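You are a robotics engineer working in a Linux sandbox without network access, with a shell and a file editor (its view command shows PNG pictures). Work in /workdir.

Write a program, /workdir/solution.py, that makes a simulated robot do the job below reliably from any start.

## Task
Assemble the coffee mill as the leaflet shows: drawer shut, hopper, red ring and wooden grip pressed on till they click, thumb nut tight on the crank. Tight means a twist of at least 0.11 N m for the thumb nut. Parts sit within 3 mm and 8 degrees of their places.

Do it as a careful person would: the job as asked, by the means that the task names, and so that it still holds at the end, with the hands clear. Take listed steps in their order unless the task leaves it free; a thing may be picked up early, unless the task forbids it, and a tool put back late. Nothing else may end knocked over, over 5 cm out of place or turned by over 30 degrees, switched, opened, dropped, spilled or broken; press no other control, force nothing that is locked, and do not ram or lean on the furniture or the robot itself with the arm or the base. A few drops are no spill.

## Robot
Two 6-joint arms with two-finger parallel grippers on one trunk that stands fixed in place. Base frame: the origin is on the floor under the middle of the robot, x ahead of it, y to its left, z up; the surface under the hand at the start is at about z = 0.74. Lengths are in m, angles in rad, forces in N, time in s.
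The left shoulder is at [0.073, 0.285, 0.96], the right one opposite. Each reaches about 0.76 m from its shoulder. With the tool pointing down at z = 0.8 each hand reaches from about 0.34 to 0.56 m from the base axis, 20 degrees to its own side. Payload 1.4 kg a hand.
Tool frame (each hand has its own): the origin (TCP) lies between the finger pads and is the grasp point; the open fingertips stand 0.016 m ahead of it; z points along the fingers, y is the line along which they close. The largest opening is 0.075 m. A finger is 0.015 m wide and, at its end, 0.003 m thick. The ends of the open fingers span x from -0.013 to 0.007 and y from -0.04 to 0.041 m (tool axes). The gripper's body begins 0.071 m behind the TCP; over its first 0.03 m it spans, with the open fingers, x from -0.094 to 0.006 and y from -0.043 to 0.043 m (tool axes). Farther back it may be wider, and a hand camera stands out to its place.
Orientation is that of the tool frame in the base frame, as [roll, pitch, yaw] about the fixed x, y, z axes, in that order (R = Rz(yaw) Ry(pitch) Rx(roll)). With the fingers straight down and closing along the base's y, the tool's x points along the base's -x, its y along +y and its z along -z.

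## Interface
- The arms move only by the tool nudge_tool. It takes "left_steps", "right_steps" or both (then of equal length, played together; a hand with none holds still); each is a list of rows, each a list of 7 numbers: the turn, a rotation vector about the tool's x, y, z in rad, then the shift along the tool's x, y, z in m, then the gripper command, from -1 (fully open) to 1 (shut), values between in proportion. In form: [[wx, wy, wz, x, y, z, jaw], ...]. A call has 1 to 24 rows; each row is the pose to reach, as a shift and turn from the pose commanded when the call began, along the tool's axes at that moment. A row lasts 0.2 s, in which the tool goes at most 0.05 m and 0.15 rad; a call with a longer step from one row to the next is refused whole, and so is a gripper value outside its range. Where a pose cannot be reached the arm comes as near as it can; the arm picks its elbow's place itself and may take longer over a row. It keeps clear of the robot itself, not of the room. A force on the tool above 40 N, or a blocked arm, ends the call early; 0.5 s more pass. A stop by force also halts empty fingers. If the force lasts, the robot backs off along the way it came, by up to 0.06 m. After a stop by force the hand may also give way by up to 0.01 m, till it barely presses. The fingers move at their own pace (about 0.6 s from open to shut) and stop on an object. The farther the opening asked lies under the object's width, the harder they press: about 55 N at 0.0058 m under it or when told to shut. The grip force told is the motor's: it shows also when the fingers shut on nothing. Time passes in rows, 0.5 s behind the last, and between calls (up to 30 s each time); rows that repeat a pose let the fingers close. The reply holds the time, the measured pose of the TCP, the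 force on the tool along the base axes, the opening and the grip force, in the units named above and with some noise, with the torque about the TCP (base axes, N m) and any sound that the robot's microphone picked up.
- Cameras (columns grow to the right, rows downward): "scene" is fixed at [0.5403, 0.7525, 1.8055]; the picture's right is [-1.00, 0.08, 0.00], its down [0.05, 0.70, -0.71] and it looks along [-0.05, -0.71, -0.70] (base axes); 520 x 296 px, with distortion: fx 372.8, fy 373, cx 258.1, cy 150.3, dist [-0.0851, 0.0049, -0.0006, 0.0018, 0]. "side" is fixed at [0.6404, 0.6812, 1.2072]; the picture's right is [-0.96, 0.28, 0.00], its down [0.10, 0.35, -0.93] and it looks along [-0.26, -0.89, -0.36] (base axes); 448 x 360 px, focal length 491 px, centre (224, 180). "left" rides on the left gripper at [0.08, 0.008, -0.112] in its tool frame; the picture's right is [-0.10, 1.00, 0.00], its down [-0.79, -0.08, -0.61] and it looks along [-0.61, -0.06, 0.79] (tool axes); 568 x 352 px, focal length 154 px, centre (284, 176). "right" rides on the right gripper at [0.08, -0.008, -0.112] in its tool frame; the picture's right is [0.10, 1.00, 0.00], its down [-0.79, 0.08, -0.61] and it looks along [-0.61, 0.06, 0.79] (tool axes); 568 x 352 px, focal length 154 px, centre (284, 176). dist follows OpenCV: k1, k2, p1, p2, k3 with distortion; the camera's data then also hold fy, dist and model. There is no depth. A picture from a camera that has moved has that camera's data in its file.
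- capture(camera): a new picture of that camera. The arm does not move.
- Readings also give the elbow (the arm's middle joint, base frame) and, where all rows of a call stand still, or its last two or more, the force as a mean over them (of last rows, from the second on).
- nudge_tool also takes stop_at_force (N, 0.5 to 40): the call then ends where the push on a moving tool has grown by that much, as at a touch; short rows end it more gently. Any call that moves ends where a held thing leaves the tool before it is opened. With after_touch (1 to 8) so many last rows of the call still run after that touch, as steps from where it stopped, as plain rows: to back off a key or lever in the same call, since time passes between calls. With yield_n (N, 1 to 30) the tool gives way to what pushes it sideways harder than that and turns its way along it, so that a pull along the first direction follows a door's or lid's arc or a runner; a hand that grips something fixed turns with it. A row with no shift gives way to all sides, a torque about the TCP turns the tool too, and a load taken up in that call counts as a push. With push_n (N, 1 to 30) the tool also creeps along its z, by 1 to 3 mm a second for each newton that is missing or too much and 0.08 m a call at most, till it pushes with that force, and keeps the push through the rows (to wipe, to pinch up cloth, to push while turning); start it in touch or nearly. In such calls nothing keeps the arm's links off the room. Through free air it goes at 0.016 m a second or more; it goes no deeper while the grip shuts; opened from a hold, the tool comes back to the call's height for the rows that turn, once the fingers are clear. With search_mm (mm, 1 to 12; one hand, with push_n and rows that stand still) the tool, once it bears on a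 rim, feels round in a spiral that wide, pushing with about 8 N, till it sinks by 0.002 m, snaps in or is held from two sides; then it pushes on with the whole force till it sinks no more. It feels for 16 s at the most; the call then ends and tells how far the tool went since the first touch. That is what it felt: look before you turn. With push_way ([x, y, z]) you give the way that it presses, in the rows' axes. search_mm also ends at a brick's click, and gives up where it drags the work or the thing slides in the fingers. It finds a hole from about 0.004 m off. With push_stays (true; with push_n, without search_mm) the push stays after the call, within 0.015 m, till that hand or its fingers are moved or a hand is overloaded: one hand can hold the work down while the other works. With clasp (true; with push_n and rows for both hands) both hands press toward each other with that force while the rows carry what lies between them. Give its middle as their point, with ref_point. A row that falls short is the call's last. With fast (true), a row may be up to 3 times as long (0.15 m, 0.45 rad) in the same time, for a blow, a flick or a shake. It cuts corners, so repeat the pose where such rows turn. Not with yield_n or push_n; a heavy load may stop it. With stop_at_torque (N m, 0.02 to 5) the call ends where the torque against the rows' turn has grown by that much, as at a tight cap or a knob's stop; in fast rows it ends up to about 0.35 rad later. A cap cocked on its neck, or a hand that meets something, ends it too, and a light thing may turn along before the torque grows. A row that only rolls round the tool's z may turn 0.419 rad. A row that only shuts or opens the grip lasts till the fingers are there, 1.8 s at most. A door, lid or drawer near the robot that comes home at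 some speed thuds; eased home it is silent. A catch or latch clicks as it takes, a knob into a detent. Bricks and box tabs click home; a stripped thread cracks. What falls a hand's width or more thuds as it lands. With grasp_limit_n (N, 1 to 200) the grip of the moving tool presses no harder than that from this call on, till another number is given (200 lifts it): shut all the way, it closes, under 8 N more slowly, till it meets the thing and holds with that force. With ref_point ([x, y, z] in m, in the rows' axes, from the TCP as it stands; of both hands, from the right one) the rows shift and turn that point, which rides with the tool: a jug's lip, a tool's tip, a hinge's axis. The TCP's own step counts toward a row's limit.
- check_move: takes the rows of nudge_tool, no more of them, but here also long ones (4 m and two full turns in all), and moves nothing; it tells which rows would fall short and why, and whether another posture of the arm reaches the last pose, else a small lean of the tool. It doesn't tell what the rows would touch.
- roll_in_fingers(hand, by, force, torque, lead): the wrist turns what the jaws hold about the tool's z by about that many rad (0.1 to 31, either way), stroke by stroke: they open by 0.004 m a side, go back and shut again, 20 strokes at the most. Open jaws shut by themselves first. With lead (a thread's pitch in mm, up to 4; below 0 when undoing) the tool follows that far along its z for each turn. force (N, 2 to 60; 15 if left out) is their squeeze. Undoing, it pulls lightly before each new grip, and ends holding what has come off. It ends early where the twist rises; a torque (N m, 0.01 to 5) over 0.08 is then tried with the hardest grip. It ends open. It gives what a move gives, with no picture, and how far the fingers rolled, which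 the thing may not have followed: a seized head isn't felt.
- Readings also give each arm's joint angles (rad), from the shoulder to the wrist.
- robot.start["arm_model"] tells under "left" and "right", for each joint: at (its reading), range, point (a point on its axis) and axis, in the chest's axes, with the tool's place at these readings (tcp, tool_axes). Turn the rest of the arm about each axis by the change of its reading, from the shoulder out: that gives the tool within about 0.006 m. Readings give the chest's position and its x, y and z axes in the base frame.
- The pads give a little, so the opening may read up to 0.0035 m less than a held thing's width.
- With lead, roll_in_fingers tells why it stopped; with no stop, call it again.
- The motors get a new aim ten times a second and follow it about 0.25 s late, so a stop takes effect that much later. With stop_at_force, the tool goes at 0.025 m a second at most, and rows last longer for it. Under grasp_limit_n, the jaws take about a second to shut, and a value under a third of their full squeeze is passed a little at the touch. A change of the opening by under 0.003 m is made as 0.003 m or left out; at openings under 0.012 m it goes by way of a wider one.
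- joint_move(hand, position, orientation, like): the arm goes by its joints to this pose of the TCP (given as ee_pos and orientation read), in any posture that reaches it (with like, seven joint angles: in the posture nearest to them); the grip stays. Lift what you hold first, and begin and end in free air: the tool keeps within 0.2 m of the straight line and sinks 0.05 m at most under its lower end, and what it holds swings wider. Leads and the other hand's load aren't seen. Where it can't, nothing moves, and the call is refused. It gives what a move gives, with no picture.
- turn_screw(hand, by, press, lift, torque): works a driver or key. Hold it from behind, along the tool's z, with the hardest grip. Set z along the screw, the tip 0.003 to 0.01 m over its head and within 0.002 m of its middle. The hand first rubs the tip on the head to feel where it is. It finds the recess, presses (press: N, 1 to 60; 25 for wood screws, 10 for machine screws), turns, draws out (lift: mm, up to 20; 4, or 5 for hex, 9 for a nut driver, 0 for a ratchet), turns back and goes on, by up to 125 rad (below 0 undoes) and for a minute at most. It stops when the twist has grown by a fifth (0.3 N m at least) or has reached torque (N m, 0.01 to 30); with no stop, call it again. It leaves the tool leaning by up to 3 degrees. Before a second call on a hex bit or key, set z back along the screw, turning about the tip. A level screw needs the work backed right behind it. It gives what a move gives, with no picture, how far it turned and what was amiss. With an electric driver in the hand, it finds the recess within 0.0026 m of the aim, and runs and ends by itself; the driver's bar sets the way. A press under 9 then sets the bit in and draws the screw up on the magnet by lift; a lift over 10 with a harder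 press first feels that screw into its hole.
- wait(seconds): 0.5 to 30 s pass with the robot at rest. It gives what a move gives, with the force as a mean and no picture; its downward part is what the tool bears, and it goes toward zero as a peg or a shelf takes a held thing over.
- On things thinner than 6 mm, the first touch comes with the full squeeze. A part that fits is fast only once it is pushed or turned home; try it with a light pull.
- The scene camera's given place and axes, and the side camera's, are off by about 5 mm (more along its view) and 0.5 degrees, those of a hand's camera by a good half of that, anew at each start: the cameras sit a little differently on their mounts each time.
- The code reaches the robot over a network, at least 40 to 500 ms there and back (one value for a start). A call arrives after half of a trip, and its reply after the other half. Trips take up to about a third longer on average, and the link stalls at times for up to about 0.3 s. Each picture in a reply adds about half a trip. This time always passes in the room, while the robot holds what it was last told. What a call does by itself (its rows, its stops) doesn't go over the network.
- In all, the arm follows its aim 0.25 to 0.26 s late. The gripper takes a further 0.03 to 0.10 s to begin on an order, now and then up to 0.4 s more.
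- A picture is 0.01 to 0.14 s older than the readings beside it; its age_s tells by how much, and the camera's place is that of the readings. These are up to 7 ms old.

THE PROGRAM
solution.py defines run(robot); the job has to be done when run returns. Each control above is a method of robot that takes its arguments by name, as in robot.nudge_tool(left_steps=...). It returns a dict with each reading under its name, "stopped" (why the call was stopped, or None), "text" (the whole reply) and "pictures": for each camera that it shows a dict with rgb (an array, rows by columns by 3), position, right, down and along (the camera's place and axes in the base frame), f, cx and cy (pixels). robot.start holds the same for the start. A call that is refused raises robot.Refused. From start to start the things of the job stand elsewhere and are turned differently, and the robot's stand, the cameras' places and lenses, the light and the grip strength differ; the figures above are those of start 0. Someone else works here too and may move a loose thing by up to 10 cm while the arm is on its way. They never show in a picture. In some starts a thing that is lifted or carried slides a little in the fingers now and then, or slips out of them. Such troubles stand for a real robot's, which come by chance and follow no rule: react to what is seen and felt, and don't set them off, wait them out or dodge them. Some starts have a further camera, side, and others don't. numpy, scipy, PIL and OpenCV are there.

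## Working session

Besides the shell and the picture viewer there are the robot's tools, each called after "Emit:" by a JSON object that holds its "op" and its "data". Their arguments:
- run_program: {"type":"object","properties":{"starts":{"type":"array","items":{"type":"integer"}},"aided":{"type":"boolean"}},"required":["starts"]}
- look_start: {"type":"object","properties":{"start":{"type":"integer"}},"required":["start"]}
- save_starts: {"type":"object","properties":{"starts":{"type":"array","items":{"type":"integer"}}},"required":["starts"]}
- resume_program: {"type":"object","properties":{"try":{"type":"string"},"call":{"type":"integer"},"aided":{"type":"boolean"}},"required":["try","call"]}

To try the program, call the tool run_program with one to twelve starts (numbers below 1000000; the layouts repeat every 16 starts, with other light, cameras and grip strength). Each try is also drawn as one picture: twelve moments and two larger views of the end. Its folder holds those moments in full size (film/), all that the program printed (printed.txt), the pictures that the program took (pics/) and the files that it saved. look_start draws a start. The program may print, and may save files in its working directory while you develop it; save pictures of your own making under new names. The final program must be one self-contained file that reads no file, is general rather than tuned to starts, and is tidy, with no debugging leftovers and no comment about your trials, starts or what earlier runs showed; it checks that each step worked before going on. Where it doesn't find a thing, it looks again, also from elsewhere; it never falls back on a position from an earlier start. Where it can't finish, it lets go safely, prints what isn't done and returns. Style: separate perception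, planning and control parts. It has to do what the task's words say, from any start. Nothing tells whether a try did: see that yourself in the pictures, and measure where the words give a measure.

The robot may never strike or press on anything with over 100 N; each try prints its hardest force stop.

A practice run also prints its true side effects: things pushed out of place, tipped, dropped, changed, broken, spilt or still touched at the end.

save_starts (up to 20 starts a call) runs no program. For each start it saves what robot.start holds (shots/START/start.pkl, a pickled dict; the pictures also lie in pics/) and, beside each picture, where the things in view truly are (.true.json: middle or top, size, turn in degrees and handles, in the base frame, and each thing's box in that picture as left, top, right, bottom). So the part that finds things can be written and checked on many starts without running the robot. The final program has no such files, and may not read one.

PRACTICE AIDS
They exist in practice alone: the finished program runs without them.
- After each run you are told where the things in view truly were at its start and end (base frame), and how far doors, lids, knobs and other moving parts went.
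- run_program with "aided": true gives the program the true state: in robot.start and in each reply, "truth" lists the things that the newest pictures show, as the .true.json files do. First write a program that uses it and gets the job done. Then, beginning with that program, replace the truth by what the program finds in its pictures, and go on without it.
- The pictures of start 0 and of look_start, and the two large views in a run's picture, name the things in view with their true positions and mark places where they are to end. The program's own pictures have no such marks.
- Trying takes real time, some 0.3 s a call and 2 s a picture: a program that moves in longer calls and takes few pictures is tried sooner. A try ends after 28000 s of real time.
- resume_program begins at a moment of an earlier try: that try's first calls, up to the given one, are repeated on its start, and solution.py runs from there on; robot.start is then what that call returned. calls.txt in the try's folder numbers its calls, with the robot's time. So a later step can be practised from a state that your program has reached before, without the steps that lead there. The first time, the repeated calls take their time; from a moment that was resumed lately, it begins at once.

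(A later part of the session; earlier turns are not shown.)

Emit:
{"op": "run_program", "data": {"starts": [68,78,88,57,81,60], "aided": true}}

```text
start 68: the program ran to its end; ended at 1309 s after 638 calls; force stops 0; side effects: none; picture: runs/054_start68/film.png
truly, at the start (base frame, m): mill box middle [0.53, -0.003, 0.788], turned -88.0 degrees; grounds drawer middle [0.447, 0.186, 0.762], turned 98.0 degrees; ring burr middle [0.46, 0.307, 0.75], turned -115.0 degrees; burr shaft middle [0.614, 0.134, 0.807], turned -106.0 degrees; crank middle [0.44, -0.232, 0.752], turned 106.0 degrees; bean hopper middle [0.577, -0.263, 0.77], turned 98.0 degrees; grind ring middle [0.354, -0.082, 0.747], turned 65.0 degrees; thumb nut middle [0.745, -0.33, 0.749], turned -114.0 degrees; wooden grip middle [0.417, 0.023, 0.758], turned 68.0 degrees
truly, at the end (base frame, m): mill box middle [0.306, 0.024, 0.788], turned 165.0 degrees; grounds drawer middle [0.311, 0.044, 0.772], turned 165.0 degrees; ring burr middle [0.306, 0.025, 0.834], turned 165.0 degrees; burr shaft middle [0.307, 0.024, 0.86], turned -51.0 degrees; crank middle [0.329, -0.003, 0.907], turned -51.0 degrees; bean hopper middle [0.306, 0.024, 0.855], turned 165.0 degrees; grind ring middle [0.307, 0.024, 0.893], turned -177.0 degrees; thumb nut middle [0.745, -0.33, 0.749], turned -114.0 degrees; wooden grip middle [0.417, 0.023, 0.758], turned 68.0 degrees; shaft block middle [0.61, 0.136, 0.751], turned -106.0 degrees

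start 78: the program ran to its end; ended at 1547 s after 705 calls; force stops 0; side effects: none; picture: runs/054_start78/film.png
truly, at the start (base frame, m): mill box middle [0.596, -0.013, 0.788], turned -180.0 degrees; grounds drawer middle [0.491, 0.134, 0.762], turned 5.0 degrees; ring burr middle [0.401, 0.303, 0.75], turned 146.0 degrees; burr shaft middle [0.62, 0.284, 0.807], turned -125.0 degrees; crank middle [0.475, -0.27, 0.752], turned -152.0 degrees; bean hopper middle [0.601, -0.246, 0.77], turned -24.0 degrees; grind ring middle [0.371, 0.029, 0.747], turned -140.0 degrees; thumb nut middle [0.362, -0.15, 0.749], turned 11.0 degrees; wooden grip middle [0.45, 0.035, 0.758], turned -107.0 degrees; shaft block middle [0.62, 0.284, 0.751], turned -125.0 degrees
truly, at the end (base frame, m): mill box middle [0.306, -0.026, 0.788], turned 106.0 degrees; grounds drawer middle [0.325, -0.02, 0.772], turned 106.0 degrees; ring burr middle [0.305, -0.025, 0.834], turned 106.0 degrees; burr shaft middle [0.305, -0.025, 0.86], turned 125.0 degrees; crank middle [0.286, 0.004, 0.914], turned 124.0 degrees; bean hopper middle [0.306, -0.026, 0.855], turned 106.0 degrees; grind ring middle [0.305, -0.025, 0.893], turned -155.0 degrees; thumb nut middle [0.362, -0.15, 0.749], turned 11.0 degrees; wooden grip middle [0.369, 0.087, 0.758], turned -106.0 degrees; shaft block middle [0.62, 0.284, 0.751], turned -125.0 degrees

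start 88: the program ran to its end; ended at 2109 s after 937 calls; force stops 0; side effects: none; picture: runs/054_start88/film.png
truly, at the start (base frame, m): mill box middle [0.637, 0.136, 0.788], turned 117.0 degrees; grounds drawer middle [0.378, 0.17, 0.762], turned -179.0 degrees; ring burr middle [0.417, 0.397, 0.75], turned -132.0 degrees; burr shaft middle [0.67, 0.292, 0.807], turned -82.0 degrees; crank middle [0.379, -0.004, 0.752], turned 103.0 degrees; bean hopper middle [0.515, -0.042, 0.77], turned -45.0 degrees; grind ring middle [0.509, 0.159, 0.747], turned 137.0 degrees; thumb nut middle [0.609, -0.173, 0.749], turned -37.0 degrees; wooden grip middle [0.391, -0.12, 0.758], turned 161.0 degrees; shaft block middle [0.67, 0.292, 0.751], turned -82.0 degrees
truly, at the end (base frame, m): mill box middle [0.302, 0.0, 0.788], turned 120.0 degrees; grounds drawer middle [0.32, 0.01, 0.772], turned 120.0 degrees; ring burr middle [0.302, 0.0, 0.834], turned 118.0 degrees; burr shaft middle [0.302, 0.0, 0.86], turned -180.0 degrees; crank middle [0.45, -0.233, 0.752], turned 0.0 degrees; bean hopper middle [0.302, 0.0, 0.856], turned -60.0 degrees; grind ring middle [0.509, 0.159, 0.747], turned 137.0 degrees; thumb nut middle [0.609, -0.173, 0.749], turned -37.0 degrees; wooden grip middle [0.391, -0.12, 0.758], turned 161.0 degrees; shaft block middle [0.667, 0.293, 0.751], turned -82.0 degrees

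start 57: the program ran to its end; ended at 2366 s after 969 calls; force stops 0; side effects: none; picture: runs/054_start57/film.png
truly, at the start (base frame, m): mill box middle [0.539, 0.009, 0.788], turned 121.0 degrees; grounds drawer middle [0.502, 0.298, 0.762], turned -49.0 degrees; ring burr middle [0.671, 0.034, 0.75], turned 177.0 degrees; burr shaft middle [0.522, 0.175, 0.807], turned -59.0 degrees; crank middle [0.585, -0.373, 0.752], turned -86.0 degrees; bean hopper middle [0.515, -0.228, 0.77], turned -59.0 degrees; grind ring middle [0.348, -0.022, 0.747], turned -157.0 degrees; thumb nut middle [0.537, -0.352, 0.749], turned 48.0 degrees; wooden grip middle [0.334, -0.178, 0.758], turned -51.0 degrees; shaft block middle [0.522, 0.175, 0.751], turned -59.0 degrees
truly, at the end (base frame, m): mill box middle [0.302, 0.07, 0.788], turned 134.0 degrees; grounds drawer middle [0.317, 0.084, 0.772], turned 134.0 degrees; ring burr middle [0.302, 0.07, 0.834], turned 133.0 degrees; burr shaft middle [0.302, 0.07, 0.86], turned 89.0 degrees; crank middle [0.305, 0.036, 0.912], turned -86.0 degrees; bean hopper middle [0.302, 0.07, 0.855], turned -46.0 degrees; grind ring middle [0.302, 0.07, 0.893], turned 14.0 degrees; thumb nut middle [0.302, 0.069, 0.92], turned -49.0 degrees; wooden grip middle [0.307, 0.0, 0.927], turned -37.0 degrees; shaft block middle [0.52, 0.177, 0.751], turned -58.0 degrees

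start 81: the program ran to its end; ended at 748 s after 441 calls; force stops 0; side effects: none; picture: runs/054_start81/film.png
truly, at the start (base frame, m): mill box middle [0.549, 0.094, 0.788], turned 108.0 degrees; grounds drawer middle [0.624, 0.373, 0.762], turned -154.0 degrees; ring burr middle [0.397, 0.391, 0.75], turned -4.0 degrees; burr shaft middle [0.503, 0.229, 0.807], turned -124.0 degrees; crank middle [0.545, -0.169, 0.752], turned -102.0 degrees; bean hopper middle [0.399, 0.238, 0.77], turned -175.0 degrees; grind ring middle [0.682, 0.218, 0.747], turned -58.0 degrees; thumb nut middle [0.497, -0.124, 0.749], turned 78.0 degrees; wooden grip middle [0.367, 0.121, 0.758], turned 4.0 degrees; shaft block middle [0.503, 0.229, 0.751], turned -124.0 degrees
truly, at the end (base frame, m): mill box middle [0.301, -0.002, 0.788], turned 45.0 degrees; grounds drawer middle [0.217, -0.163, 0.762], turned 82.0 degrees; ring burr middle [0.397, 0.391, 0.75], turned -4.0 degrees; burr shaft middle [0.503, 0.229, 0.807], turned -124.0 degrees; crank middle [0.545, -0.169, 0.752], turned -102.0 degrees; bean hopper middle [0.399, 0.238, 0.77], turned -175.0 degrees; grind ring middle [0.682, 0.218, 0.747], turned -58.0 degrees; thumb nut middle [0.497, -0.124, 0.749], turned 78.0 degrees; wooden grip middle [0.367, 0.121, 0.758], turned 4.0 degrees; shaft block middle [0.503, 0.229, 0.751], turned -124.0 degrees

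start 60: the program ran to its end; ended at 1471 s after 642 calls; force stops 0; side effects: none; picture: runs/054_start60/film.png
truly, at the start (base frame, m): mill box middle [0.53, -0.34, 0.788], turned -60.0 degrees; grounds drawer middle [0.63, 0.026, 0.762], turned 85.0 degrees; ring burr middle [0.509, 0.126, 0.75], turned -28.0 degrees; burr shaft middle [0.621, 0.165, 0.807], turned -88.0 degrees; crank middle [0.325, -0.099, 0.752], turned 2.0 degrees; bean hopper middle [0.491, -0.039, 0.77], turned 78.0 degrees; grind ring middle [0.459, -0.16, 0.747], turned 145.0 degrees; thumb nut middle [0.616, -0.162, 0.749], turned 66.0 degrees; wooden grip middle [0.713, -0.134, 0.758], turned -159.0 degrees
truly, at the end (base frame, m): mill box middle [0.301, 0.024, 0.788], turned 105.0 degrees; grounds drawer middle [0.321, 0.029, 0.772], turned 105.0 degrees; ring burr middle [0.301, 0.024, 0.834], turned -75.0 degrees; burr shaft middle [0.301, 0.024, 0.86], turned -178.0 degrees; crank middle [0.337, 0.025, 0.907], turned 3.0 degrees; bean hopper middle [0.301, 0.024, 0.855], turned 105.0 degrees; grind ring middle [0.301, 0.024, 0.893], turned 171.0 degrees; thumb nut middle [0.616, -0.162, 0.749], turned 66.0 degrees; wooden grip middle [0.713, -0.134, 0.758], turned -159.0 degrees; shaft block middle [0.617, 0.166, 0.751], turned -88.0 degrees
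```

```bash
cd /workdir && cp v/final_051.py solution.py; for s in 81; do echo == $s; cut -c1-170 runs/054_start$s/out.txt | grep -v "^ *[0-9]*   look" | sed -n 1,70p; done
```

```text
== 81
 28 STOCK missing [] 1 box yaw box e-t [ 1.  -1.   0.5] yaw -0 tilt 0/0 foot 0
 28 PICK box left cost 0.3 tilt 24 width 55 from [550.1  93.1] goal [300.   0. 740.] yaw 45
 35   TAKEN box e-t [ 0.7 -0.9  0.5] yaw 0 tilt 0/0 foot 0
 40   lifted w 53.1 box e-t [ 0.1 -0.5  0.6] yaw -0 tilt 0/1 foot 33
 53 PICK drawer left cost 2.1 tilt 44 width 12 from [626.1 374.3] goal [ 359.7 -210.   740. ] yaw 90
 63   TAKEN drawer e-t [ 1.6 -1.8 -0.5] yaw -0 tilt 0/0 foot 0
 65    >> stopped in row 5 (left hand): the held thing left the tool; the commanded pose is now the measured one
 65 PRINT Setback in trying to shut the drawer: stopped in row 5 (left hand): the held thing left the tool; the commanded pose is now the measured one
 66   DROPPED? True 0.0
 66   WRITTEN OFF drawer 0.80 drawer e-t [-0.1 -2.4 42.5] yaw 1 tilt 1/0 foot 0
 73   find 0.92 col 0.84 4 drawer e-t [1.5 2.  0.7] yaw -1 tilt 0/0 foot 0
 73 PICK drawer left cost 3.9 tilt 36 width 4 from [629.6 379.7] goal [ 269.7 -210.   740. ] yaw 90
 81   TAKEN drawer e-t [ 1.3  0.7 -0.3] yaw 1 tilt 0/0 foot 0
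 84   lifted w 3.3 drawer e-t [2.4 1.  1.2] yaw 0 tilt 1/0 foot 35
 94 PICK drawer right cost 0.2 tilt 12 width 12 from [ 270.3 -211.2] goal [396.7 -96.2 751.1] yaw 45
102 PRINT Setback in trying to shut the drawer: the drawer isn't where it was
143 PRINT Setback in trying to shut the drawer: not found: drawer
155   find 0.60 col 0.35 8 drawer e-t [-1.9 -1.6  0.6] yaw -0 tilt 0/0 foot 0
155 PICK drawer right cost 0.6 tilt 6 width 12 from [ 184.8 -169.6] goal [396.  -96.5 751.1] yaw 45
164   TAKEN drawer e-t [-1.9 -2.8 -0.5] yaw -1 tilt 0/0 foot 0
169   lifted w 13.9 drawer e-t [-2.1 -2.7  1.7] yaw 0 tilt 12/12 foot 11
169 PRINT Setback in trying to shut the drawer: no free path for the right arm
170   DROPPED? False 13.9
171    >> stopped in row 7 (right hand): the held thing left the tool; the commanded pose is now the measured one
171 PRINT Setback in trying to shut the drawer: stopped in row 7 (right hand): the held thing left the tool; the commanded pose is now the measured one
172   DROPPED? True 0.0
172   WRITTEN OFF drawer 0.68 drawer e-t [-20.5  -0.9  91.4] yaw 6 tilt 13/0 foot 0
187   find 0.00 col 0.36 8 drawer e-t [188.2 418.4   0.7] yaw 158 tilt 0/0 foot 0
187   find 0.00 col 0.28 8 drawer e-t [16.1 -8.8  0.7] yaw -82 tilt 0/0 foot 0
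213   find 0.00 col 0.27 24 drawer e-t [17.1 -8.8  0.7] yaw -82 tilt 0/0 foot 0
213   find 0.00 col 0.27 24 drawer e-t [17.1 -8.8  0.7] yaw -82 tilt 0/0 foot 0
213   find 0.00 col 0.27 24 drawer e-t [17.1 -8.8  0.7] yaw -82 tilt 0/0 foot 0
213   find 0.00 col 0.27 24 drawer e-t [17.1 -8.9  0.7] yaw -82 tilt 0/0 foot 0
213 PRINT Setback in trying to shut the drawer: not found: drawer
225   find 0.00 col 0.35 8 drawer e-t [13.9 -8.3  0.7] yaw -82 tilt 0/0 foot 0
251   find 0.00 col 0.39 24 drawer e-t [18.3 -1.1  0.7] yaw -67 tilt 0/0 foot 0
251   find 0.00 col 0.39 24 drawer e-t [18.3 -1.1  0.7] yaw -67 tilt 0/0 foot 0
251   find 0.00 col 0.39 24 drawer e-t [18.3 -1.1  0.7] yaw -67 tilt 0/0 foot 0
251   find 0.00 col 0.39 24 drawer e-t [18.3 -1.1  0.7] yaw -67 tilt 0/0 foot 0
251 PRINT Setback in trying to shut the drawer: not found: drawer
263   find 0.00 col 0.36 8 drawer e-t [13.9 -9.6  0.7] yaw -82 tilt 0/0 foot 0
289   find 0.00 col 0.39 24 drawer e-t [18.3 -1.1  0.7] yaw -67 tilt 0/0 foot 0
289   find 0.00 col 0.39 24 drawer e-t [18.3 -1.1  0.7] yaw -67 tilt 0/0 foot 0
289   find 0.00 col 0.39 24 drawer e-t [18.3 -1.1  0.7] yaw -67 tilt 0/0 foot 0
289   find 0.00 col 0.39 24 drawer e-t [18.2 -1.1  0.7] yaw -67 tilt 0/0 foot 0
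289 PRINT Setback in trying to shut the drawer: not found: drawer
301   find 0.00 col 0.35 8 drawer e-t [11.  -6.6  0.7] yaw -67 tilt 0/0 foot 0
327   find 0.00 col 0.37 24 drawer e-t [19.1  1.   0.7] yaw -67 tilt 0/0 foot 0
327   find 0.00 col 0.37 24 drawer e-t [19.1  1.   0.7] yaw -67 tilt 0/0 foot 0
327   find 0.00 col 0.37 24 drawer e-t [19.1  1.   0.7] yaw -67 tilt 0/0 foot 0
327   find 0.00 col 0.37 24 drawer e-t [19.1  1.   0.7] yaw -67 tilt 0/0 foot 0
327 PRINT Setback in trying to shut the drawer: not found: drawer
339   find 0.00 col 0.36 8 drawer e-t [15.5 -6.5  0.7] yaw -82 tilt 0/0 foot 0
365   find 0.00 col 0.38 24 drawer e-t [17.  -3.2  0.7] yaw -82 tilt 0/0 foot 0
365   find 0.00 col 0.38 24 drawer e-t [17.  -3.2  0.7] yaw -82 tilt 0/0 foot 0
365   find 0.00 col 0.38 24 drawer e-t [17.  -3.2  0.7] yaw -82 tilt 0/0 foot 0
365   find 0.00 col 0.38 24 drawer e-t [17.  -3.2  0.7] yaw -82 tilt 0/0 foot 0
365 PRINT Setback in trying to shut the drawer: not found: drawer
377   find 0.00 col 0.35 8 drawer e-t [13.9 -7.   0.7] yaw -67 tilt 0/0 foot 0
403   find 0.00 col 0.38 24 drawer e-t [17.9 -0.1  0.7] yaw -67 tilt 0/0 foot 0
403   find 0.00 col 0.38 24 drawer e-t [17.9 -0.1  0.7] yaw -67 tilt 0/0 foot 0
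403   find 0.00 col 0.38 24 drawer e-t [17.9 -0.1  0.7] yaw -67 tilt 0/0 foot 0
403   find 0.00 col 0.38 24 drawer e-t [17.9 -0.2  0.7] yaw -67 tilt 0/0 foot 0
403 PRINT Setback in trying to shut the drawer: not found: drawer
415   find 0.00 col 0.35 8 drawer e-t [14.7 -6.   0.7] yaw -82 tilt 0/0 foot 0
441   find 0.00 col 0.38 24 drawer e-t [16.8 -4.2  0.7] yaw -82 tilt 0/0 foot 0
441   find 0.00 col 0.38 24 drawer e-t [16.8 -4.2  0.7] yaw -82 tilt 0/0 foot 0
441   find 0.00 col 0.38 24 drawer e-t [16.8 -4.2  0.7] yaw -82 tilt 0/0 foot 0
441   find 0.00 col 0.38 24 drawer e-t [16.8 -4.2  0.7] yaw -82 tilt 0/0 foot 0
441 PRINT Setback in trying to shut the drawer: not found: drawer
```

```bash
cd /workdir && for s in 68 57; do echo == $s; grep -E "FORCED|after drop|DROPPED|TAKEN|WRITTEN|PRINT|SUNK|inserted|SEATED|Traceback|Error|VERDICT" runs/054_start$s/out.txt | sed -n '/FORCED DROP shaft/,$p' | cut -c1-150 | uniq -f1 | sed -n 1,62p; done
```

```text
== 68
222 FORCED DROP shaft shaft e-t [-2.1 -2.4 -0.2] yaw -2 tilt 0/0 foot 90
224   after drop w 4.5
229   inserted left 32.9 shaft e-t [-2.8 -1.  32.7] yaw 1 tilt 1/3 foot 58
231   DROPPED? False 4.3
231 PRINT Setback in trying to fit the shaft: the shaft doesn't go home
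232   DROPPED? False 4.3
254   inserted left -1.0 shaft e-t [-1.5 -1.7 -1.1] yaw -3 tilt 0/0 foot 58
259 SEATED shaft e-t [-1.8 -2.3 -0.8] yaw -2 tilt 0/0 foot 58 match 0.85 [-0.   0.5 57.3]
272   TAKEN hopper e-t [-3.4 -4.   0.3] yaw -0 tilt 0/0 foot 0
303 FORCED DROP hopper hopper e-t [-2.6 -2.   0.2] yaw 0 tilt 0/0 foot 144
305   after drop w 0.0
310   inserted left 64.6 hopper e-t [-1.3 -2.6 64. ] yaw -3 tilt 0/0 foot 85
312   DROPPED? True 0.0
324   TAKEN hopper e-t [-3.2 -1.8  0.3] yaw -1 tilt 0/0 foot 85
327 PRINT Setback in trying to fit the hopper: the hopper doesn't go home
328   DROPPED? False 16.6
365   inserted left 0.4 hopper e-t [-3.7 -1.1 -0.2] yaw 0 tilt 0/0 foot 85
377 SEATED hopper e-t [-2.5 -1.6 -0.2] yaw -0 tilt 0/0 foot 84 match 0.86 [ 0.4 -0.2 83.9]
386   TAKEN ring e-t [-2.7 -2.3 -0.3] yaw 0 tilt 0/0 foot 0
402 FORCED DROP ring ring e-t [-2.9 -1.6 -0.1] yaw -0 tilt 1/0 foot 187
404   after drop w 0.0
416   inserted left 11.7 ring e-t [-7.5 -3.8 10. ] yaw 0 tilt 2/3 foot 146
418   DROPPED? True 0.0
431   TAKEN ring e-t [-2.3 -1.4 -0.2] yaw 0 tilt 0/0 foot 147
434 PRINT Setback in trying to fit the ring: the ring doesn't go home
435   DROPPED? False 29.3
450   inserted left 1.2 ring e-t [-2.8 -2.  -0.6] yaw 0 tilt 0/0 foot 147
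461 SEATED ring e-t [-1.7 -1.6 -0.5] yaw 0 tilt 0/0 foot 146 match 1.00 [ -0.2  -0.1 145.7]
470   TAKEN crank e-t [-3.6 -3.1 -0.3] yaw -0 tilt 0/0 foot 0
490 FORCED DROP crank crank e-t [-2.9 -1.3  0. ] yaw -1 tilt 0/0 foot 186
492   after drop w 0.0
501   inserted left 0.4 crank e-t [-22.    7.9   4.3] yaw -38 tilt 0/10 foot 148
506   WRITTEN OFF crank 0.22 crank e-t [-48.3  -0.    4.2] yaw -83 tilt 0/10 foot 147
506 PRINT Setback in trying to fit the crank: the crank isn't on its seat
548   WRITTEN OFF crank 0.70 crank e-t [ -11.    84.1 -155.1] yaw -141 tilt 0/10 foot 147
550 PRINT Setback in trying to fit the crank: no grasp for the crank where it was
592 PRINT Setback in trying to fit the crank: the crank is out of reach
596   WRITTEN OFF crank 0.30 crank e-t [ -10.8   85.  -155.1] yaw -135 tilt 0/10 foot 147
598 PRINT Setback in trying to fit the crank: no grasp for the crank where it was
638 PRINT Setback in trying to fit the crank: the crank is out of reach
638 PRINT Not done: fit the crank, tighten the nut, put the grip on, press the grip home, point the crank
638 VERDICT dr 0,-21,10/0/0 bu 0,-1,84/0/0 sh -1,-0,58/-36/1 ho 0,0,84/0/0 ri -1,-0,146/0/1 cr -29,20,147/144/10 nu -516,228,0/0/0 gr -107,-28,0/0/0
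== 57
265 FORCED DROP shaft shaft e-t [-2.3  1.9  0.4] yaw -2 tilt 0/1 foot 89
267   after drop w 6.8
272   inserted left 31.9 shaft e-t [-2.6  2.3 31.8] yaw 2 tilt 0/0 foot 58
274   DROPPED? False 6.8
274 PRINT Setback in trying to fit the shaft: the shaft doesn't go home
275   DROPPED? False 6.8
302   inserted left -0.4 shaft e-t [-2.1  2.5 -0.5] yaw 2 tilt 0/0 foot 58
307 SEATED shaft e-t [-2.1  2.1 -0.8] yaw 2 tilt 0/0 foot 58 match 0.90 [-0.4  0.4 57.4]
320   TAKEN hopper e-t [-0.4  2.1 -0.3] yaw -0 tilt 0/0 foot 0
339 PRINT Setback in trying to fit the hopper: the hopper isn't where it was
352   TAKEN hopper e-t [-0.5  1.2 -0.3] yaw -1 tilt 0/0 foot 0
374   TAKEN hopper e-t [-1.3  3.8 -0.2] yaw 0 tilt 0/0 foot 0
405 FORCED DROP hopper hopper e-t [-1.8  2.   0.4] yaw 0 tilt 0/0 foot 145
407   after drop w 0.0
414   inserted left 41.2 hopper e-t [-1.4  6.8 40.6] yaw -1 tilt 1/1 foot 85
416   DROPPED? True 0.0
428   TAKEN hopper e-t [-2.4  3.   0.2] yaw 0 tilt 0/0 foot 85
431 PRINT Setback in trying to fit the hopper: the hopper doesn't go home
432   DROPPED? False 16.7
457   inserted left 0.4 hopper e-t [-2.7  1.1 -0.3] yaw 1 tilt 0/0 foot 85
468 SEATED hopper e-t [-1.6  1.7 -0.5] yaw 0 tilt 0/0 foot 84 match 0.93 [-0.2  0.1 83.5]
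481   TAKEN ring e-t [-1.4  2.7 -0.5] yaw 0 tilt 0/0 foot 0
496 FORCED DROP ring ring e-t [-2.5  1.8  0.3] yaw -0 tilt 0/0 foot 187
498   after drop w 0.0
504   inserted left 33.4 ring e-t [-4.   2.5 31.6] yaw 0 tilt 0/0 foot 147
506   DROPPED? True 0.0
519   TAKEN ring e-t [-1.7  2.3  0.8] yaw -0 tilt 2/0 foot 147
522 PRINT Setback in trying to fit the ring: the ring doesn't go home
523   DROPPED? False 28.6
546   inserted left 0.6 ring e-t [-1.7  1.9 -1.1] yaw -0 tilt 0/0 foot 147
557 SEATED ring e-t [-1.4  1.6 -0.5] yaw -0 tilt 0/0 foot 146 match 0.97 [ -0.2  -0.3 145.7]
569   TAKEN crank e-t [-1.2  1.6 -0.1] yaw -1 tilt 0/0 foot 0
590 FORCED DROP crank crank e-t [-1.8  1.9 -0.2] yaw -0 tilt 0/0 foot 186
592   after drop w 0.0
602   inserted left 7.1 crank e-t [-1.2 -0.  10.9] yaw -1 tilt 1/10 foot 148
604   DROPPED? True 0.0
609 PRINT Setback in trying to fit the crank: the crank doesn't go home
613 SEATED crank e-t [-2.1  1.7 -0.1] yaw -0 tilt 10/10 foot 148 match 0.94 [ -0.1  -0.3 160.8]
621   TAKEN nut e-t [ 0.1  2.  -0.2] yaw 0 tilt 0/0 foot 0
644   TAKEN nut e-t [-1.5  2.  -0.4] yaw 0 tilt 0/0 foot 0
668 FORCED DROP nut nut e-t [-1.7  2.1  0.7] yaw -0 tilt 0/1 foot 185
670   after drop w 21.4
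675   inserted left 16.4 nut e-t [-2.8  1.7 11.1] yaw -0 tilt 0/0 foot 175
676   DROPPED? False 21.4
676 PRINT Setback in trying to tighten the nut: the nut doesn't go over the shaft's end
677   DROPPED? False 21.4
702   TAKEN nut e-t [-1.6  4.3 -0.4] yaw -0 tilt 0/0 foot 0
722   inserted left 5.8 nut e-t [-2.   2.4  0.5] yaw -0 tilt 0/0 foot 175
855   TAKEN grip e-t [-0.6  0.9  0.2] yaw -0 tilt 0/0 foot 0
873 FORCED DROP grip grip e-t [-2.4  0.6  0.3] yaw 0 tilt 1/1 foot 188
875   after drop w 0.0
880   inserted left 22.0 grip e-t [ 2.9  3.9 22.9] yaw 0 tilt 1/1 foot 169
882   DROPPED? True 0.0
887   WRITTEN OFF grip 0.35 grip e-t [8.1 3.1 0.8] yaw 0 tilt 1/1 foot 169
887 PRINT Setback in trying to put the grip on: the grip doesn't go home
924 PRINT Setback in trying to put the grip on: not found: grip
959 PRINT Setback in trying to put the grip on: the grip is out of reach
969 PRINT Not done: put the grip on, press the grip home, point the crank
969 VERDICT dr -0,-21,10/0/0 bu 0,0,84/-1/0 sh 0,0,58/-45/1 ho 0,0,84/0/0 ri 0,0,146/0/1 cr -27,21,159/140/1 nu -1,1,170/0/1 gr -54,45,169/0/1
```

```bash
cd /workdir && for s in 78 88 60; do echo == $s; grep -E "FORCED|after drop|DROPPED\? True|TAKEN|WRITTEN|PRINT|SUNK|inserted|SEATED|Traceback|Error|VERDICT" runs/054_start$s/out.txt | sed -n '/FORCED DROP shaft/,$p' | cut -c1-140 | uniq -f1 | sed -n 1,46p; done; sed -n '/FORCED DROP grip/,/^924/p' runs/054_start57/out.txt | cut -c1-140
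```

```text
== 78
219 FORCED DROP shaft shaft e-t [-6.4 -0.5  0.3] yaw 4 tilt 0/0 foot 89
221   after drop w 6.4
226   inserted left 31.2 shaft e-t [-3.6 -2.4 31.1] yaw -30 tilt 1/1 foot 58
228 PRINT Setback in trying to fit the shaft: the shaft doesn't go home
254   inserted left 0.1 shaft e-t [-5.3 -1.7 -0. ] yaw -29 tilt 0/0 foot 58
259 SEATED shaft e-t [-5.3 -1.5  0.1] yaw -29 tilt 0/0 foot 58 match 0.80 [-0.3 -0.  58.2]
271   TAKEN hopper e-t [-4.7 -3.9 -0.2] yaw -1 tilt 0/0 foot 0
294 FORCED DROP hopper hopper e-t [-6.1 -1.3  0.9] yaw -0 tilt 0/0 foot 144
296   after drop w 0.0
304   inserted left 39.7 hopper e-t [ 0.7  0.7 40.1] yaw -1 tilt 1/0 foot 84
306   DROPPED? True 0.0
319   TAKEN hopper e-t [-5.3 -2.3  1.1] yaw -1 tilt 0/0 foot 84
322 PRINT Setback in trying to fit the hopper: the hopper doesn't go home
367   inserted left 0.7 hopper e-t [-6.4 -1.2  0.1] yaw -0 tilt 0/0 foot 85
378 SEATED hopper e-t [-6.4 -0.2  0.2] yaw -1 tilt 0/0 foot 84 match 0.83 [ 0.5  0.  84.1]
390   TAKEN ring e-t [-5.3  3.1 -0.5] yaw -0 tilt 0/0 foot 0
410 FORCED DROP ring ring e-t [-6.1 -0.1  0.7] yaw -0 tilt 0/1 foot 187
412   after drop w 0.0
418   inserted left 33.1 ring e-t [-6.8 -2.3 32.2] yaw 0 tilt 0/0 foot 147
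420   DROPPED? True 0.0
432   TAKEN ring e-t [-5.8  0.4  0.9] yaw 0 tilt 1/1 foot 147
435 PRINT Setback in trying to fit the ring: the ring doesn't go home
454   inserted left 1.2 ring e-t [-6.8 -0.1  0.3] yaw -0 tilt 0/1 foot 147
465 SEATED ring e-t [-5.6 -0.  -0. ] yaw -0 tilt 0/0 foot 146 match 1.00 [ -0.1  -0.4 146.1]
474   TAKEN crank e-t [-6.2 -2.9 -0.3] yaw -0 tilt 0/0 foot 0
505 FORCED DROP crank crank e-t [-6.1 -1.   0.3] yaw -0 tilt 0/0 foot 186
507   after drop w 0.0
516   inserted left 0.4 crank e-t [ -6.5 -21.2  -1.5] yaw 28 tilt 1/10 foot 154
521   WRITTEN OFF crank 0.16 crank e-t [-19.3 -37.7  -2.2] yaw 68 tilt 0/10 foot 155
521 PRINT Setback in trying to fit the crank: the crank isn't on its seat
562   WRITTEN OFF crank 0.49 crank e-t [  23.2  -90.2 -169. ] yaw 73 tilt 171/10 foot 155
564 PRINT Setback in trying to fit the crank: no grasp for the crank where it was
609   WRITTEN OFF crank 0.50 crank e-t [  33.2  -91.7 -162.1] yaw -112 tilt 0/10 foot 155
611 PRINT Setback in trying to fit the crank: no grasp for the crank where it was
647 PRINT Setback in trying to fit the crank: the crank is out of reach
651   WRITTEN OFF crank 0.54 crank e-t [  36.   -84.2 -162.1] yaw -105 tilt 0/10 foot 155
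653 PRINT Setback in trying to fit the crank: no grasp for the crank where it was
693   WRITTEN OFF crank 0.44 crank e-t [  28.9  -89.1 -168.8] yaw 73 tilt 171/10 foot 155
695 PRINT Setback in trying to fit the crank: no grasp for the crank where it was
705 PRINT Setback in trying to fit the crank: the crank is out of reach
705 PRINT Not done: fit the crank, tighten the nut, put the grip on, press the grip home, point the crank
705 VERDICT dr 1,-20,10/0/0 bu 1,1,84/0/0 sh 1,1,58/19/0 ho 0,0,84/0/0 ri 1,1,146/0/0 cr 34,11,155/18/10 nu -135,-20,0/0/0 gr 91,-92,0/0/0
== 88
503 FORCED DROP shaft shaft e-t [ 0.2 -4.9  0.4] yaw 9 tilt 0/1 foot 89
505   after drop w 3.0
510   DROPPED? True 0.0
515 PRINT Setback in trying to fit the shaft: stopped in row 13 (left hand): the held thing left the tool; the commanded pose is now the mea
520 SEATED shaft e-t [ 0.2 -5.5 -0.3] yaw 42 tilt 0/0 foot 58 match 0.86 [ 0.4  0.2 57.7]
529   TAKEN hopper e-t [ 1.3 -5.5 -0.5] yaw 0 tilt 0/0 foot 0
552 FORCED DROP hopper hopper e-t [-0.2 -5.9  0.4] yaw 0 tilt 0/0 foot 144
554   after drop w 0.0
559   inserted left 61.5 hopper e-t [ 2.5 -9.7 62. ] yaw 0 tilt 0/0 foot 84
561   DROPPED? True 0.0
576   TAKEN hopper e-t [-0.5 -5.   0. ] yaw 0 tilt 0/0 foot 84
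578 PRINT Setback in trying to fit the hopper: stopped in row 5 (left hand): the held thing left the tool; the commanded pose is now the mea
579   DROPPED? True 3.6
579   WRITTEN OFF hopper 0.86 hopper e-t [ 1.8 -7.5 44.5] yaw 0 tilt 1/0 foot 85
617 PRINT Setback in trying to fit the hopper: not found: hopper
937 PRINT Not done: fit the hopper, fit the ring, fit the crank, tighten the nut, put the grip on, press the grip home, point the crank
937 VERDICT dr -0,-21,10/0/0 bu 0,0,84/-2/0 sh 0,0,58/-30/0 ho 0,0,85/0/0 ri 34,-259,0/0/0 cr -276,-12,0/-120/0 nu -303,-179,0/0/0 gr -148,-
== 60
229 FORCED DROP shaft shaft e-t [-0.7  5.5  1. ] yaw 2 tilt 0/1 foot 89
231   after drop w 4.4
236   inserted left 32.2 shaft e-t [-0.2  5.3 32.2] yaw 16 tilt 1/1 foot 58
238 PRINT Setback in trying to fit the shaft: the shaft doesn't go home
271   inserted left 0.4 shaft e-t [-0.2  5.5  0.4] yaw 8 tilt 0/0 foot 58
276 SEATED shaft e-t [-0.1  5.   0. ] yaw 7 tilt 0/0 foot 58 match 0.83 [-0.5 -0.1 58. ]
286   TAKEN hopper e-t [ 1.7  4.6 -0.6] yaw 0 tilt 0/0 foot 0
325 FORCED DROP hopper hopper e-t [1.1 3.9 0.2] yaw 0 tilt 0/0 foot 145
327   after drop w 0.0
332   inserted left 61.4 hopper e-t [ 1.1  6.4 61.9] yaw -1 tilt 1/0 foot 84
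334   DROPPED? True 0.0
347   TAKEN hopper e-t [-0.4  4.3  0.2] yaw -1 tilt 0/0 foot 84
350 PRINT Setback in trying to fit the hopper: the hopper doesn't go home
386   inserted left 0.5 hopper e-t [0.6 4.5 0.1] yaw 0 tilt 0/0 foot 85
397 SEATED hopper e-t [-0.1  5.7  0.1] yaw 0 tilt 0/0 foot 84 match 0.93 [ 0.3 -0.4 83.9]
408   TAKEN ring e-t [ 0.9  3.6 -0.3] yaw 0 tilt 0/0 foot 0
442 FORCED DROP ring ring e-t [-1.5  5.5  0.4] yaw 0 tilt 1/1 foot 187
444   after drop w 0.0
455   inserted left 14.2 ring e-t [ 4.9  2.5 12.9] yaw 0 tilt 1/1 foot 147
457   DROPPED? True 0.0
469   TAKEN ring e-t [1.  4.3 0.2] yaw -0 tilt 2/1 foot 147
472 PRINT Setback in trying to fit the ring: the ring doesn't go home
506   inserted left 1.3 ring e-t [-1.9  6.2  0.2] yaw -0 tilt 1/1 foot 147
517 SEATED ring e-t [-0.3  4.9 -0.1] yaw -0 tilt 0/0 foot 146 match 0.99 [ -0.4  -0.4 145.9]
527   TAKEN crank e-t [-0.2  5.2 -0.4] yaw -0 tilt 0/0 foot 0
557 FORCED DROP crank crank e-t [-0.3  4.4  1. ] yaw -0 tilt 0/0 foot 186
559   after drop w 0.0
569   inserted left 5.8 crank e-t [-9.7 27.2 10.5] yaw 40 tilt 1/13 foot 147
571   DROPPED? True 0.0
576   WRITTEN OFF crank 0.65 crank e-t [-4.1 17.1  6.2] yaw 22 tilt 9/12 foot 147
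576 PRINT Setback in trying to fit the crank: the crank doesn't go home
613 PRINT Setback in trying to fit the crank: the crank is out of reach
617   WRITTEN OFF crank -1.00 crank e-t [  29.8   -1.1 -161.1] yaw -83 tilt 170/12 foot 147
619 PRINT Setback in trying to fit the crank: no grasp for the crank where it was
633 PRINT Setback in trying to fit the crank: the crank is out of reach
642 PRINT Not done: fit the crank, tighten the nut, put the grip on, press the grip home, point the crank
642 VERDICT dr -0,-21,10/0/0 bu 0,0,84/0/0 sh 0,0,58/-13/1 ho 0,0,84/0/0 ri 0,0,146/0/1 cr -8,-35,147/-102/12 nu -261,-256,0/0/0 gr -259,-35
873 FORCED DROP grip grip e-t [-2.4  0.6  0.3] yaw 0 tilt 1/1 foot 188
875    >> heard: snap
875   after drop w 0.0
880   inserted left 22.0 grip e-t [ 2.9  3.9 22.9] yaw 0 tilt 1/1 foot 169
882   DROPPED? True 0.0
887   look left right crank 0.41 grip 0.35
887   WRITTEN OFF grip 0.35 grip e-t [8.1 3.1 0.8] yaw 0 tilt 1/1 foot 169
887 PRINT Setback in trying to put the grip on: the grip doesn't go home
896   find 0.00 col 0.29 6 grip e-t [  41.9   -6.7 -172.8] yaw 0 tilt 79/1 foot 169
896   find 0.00 col 0.28 6 grip e-t [  29.7   -9.  -168.7] yaw 0 tilt 0/1 foot 169
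924   find 0.00 col 0.36 22 grip e-t [  38.   105.6 -172.5] yaw -0 tilt 78/1 foot 169
```

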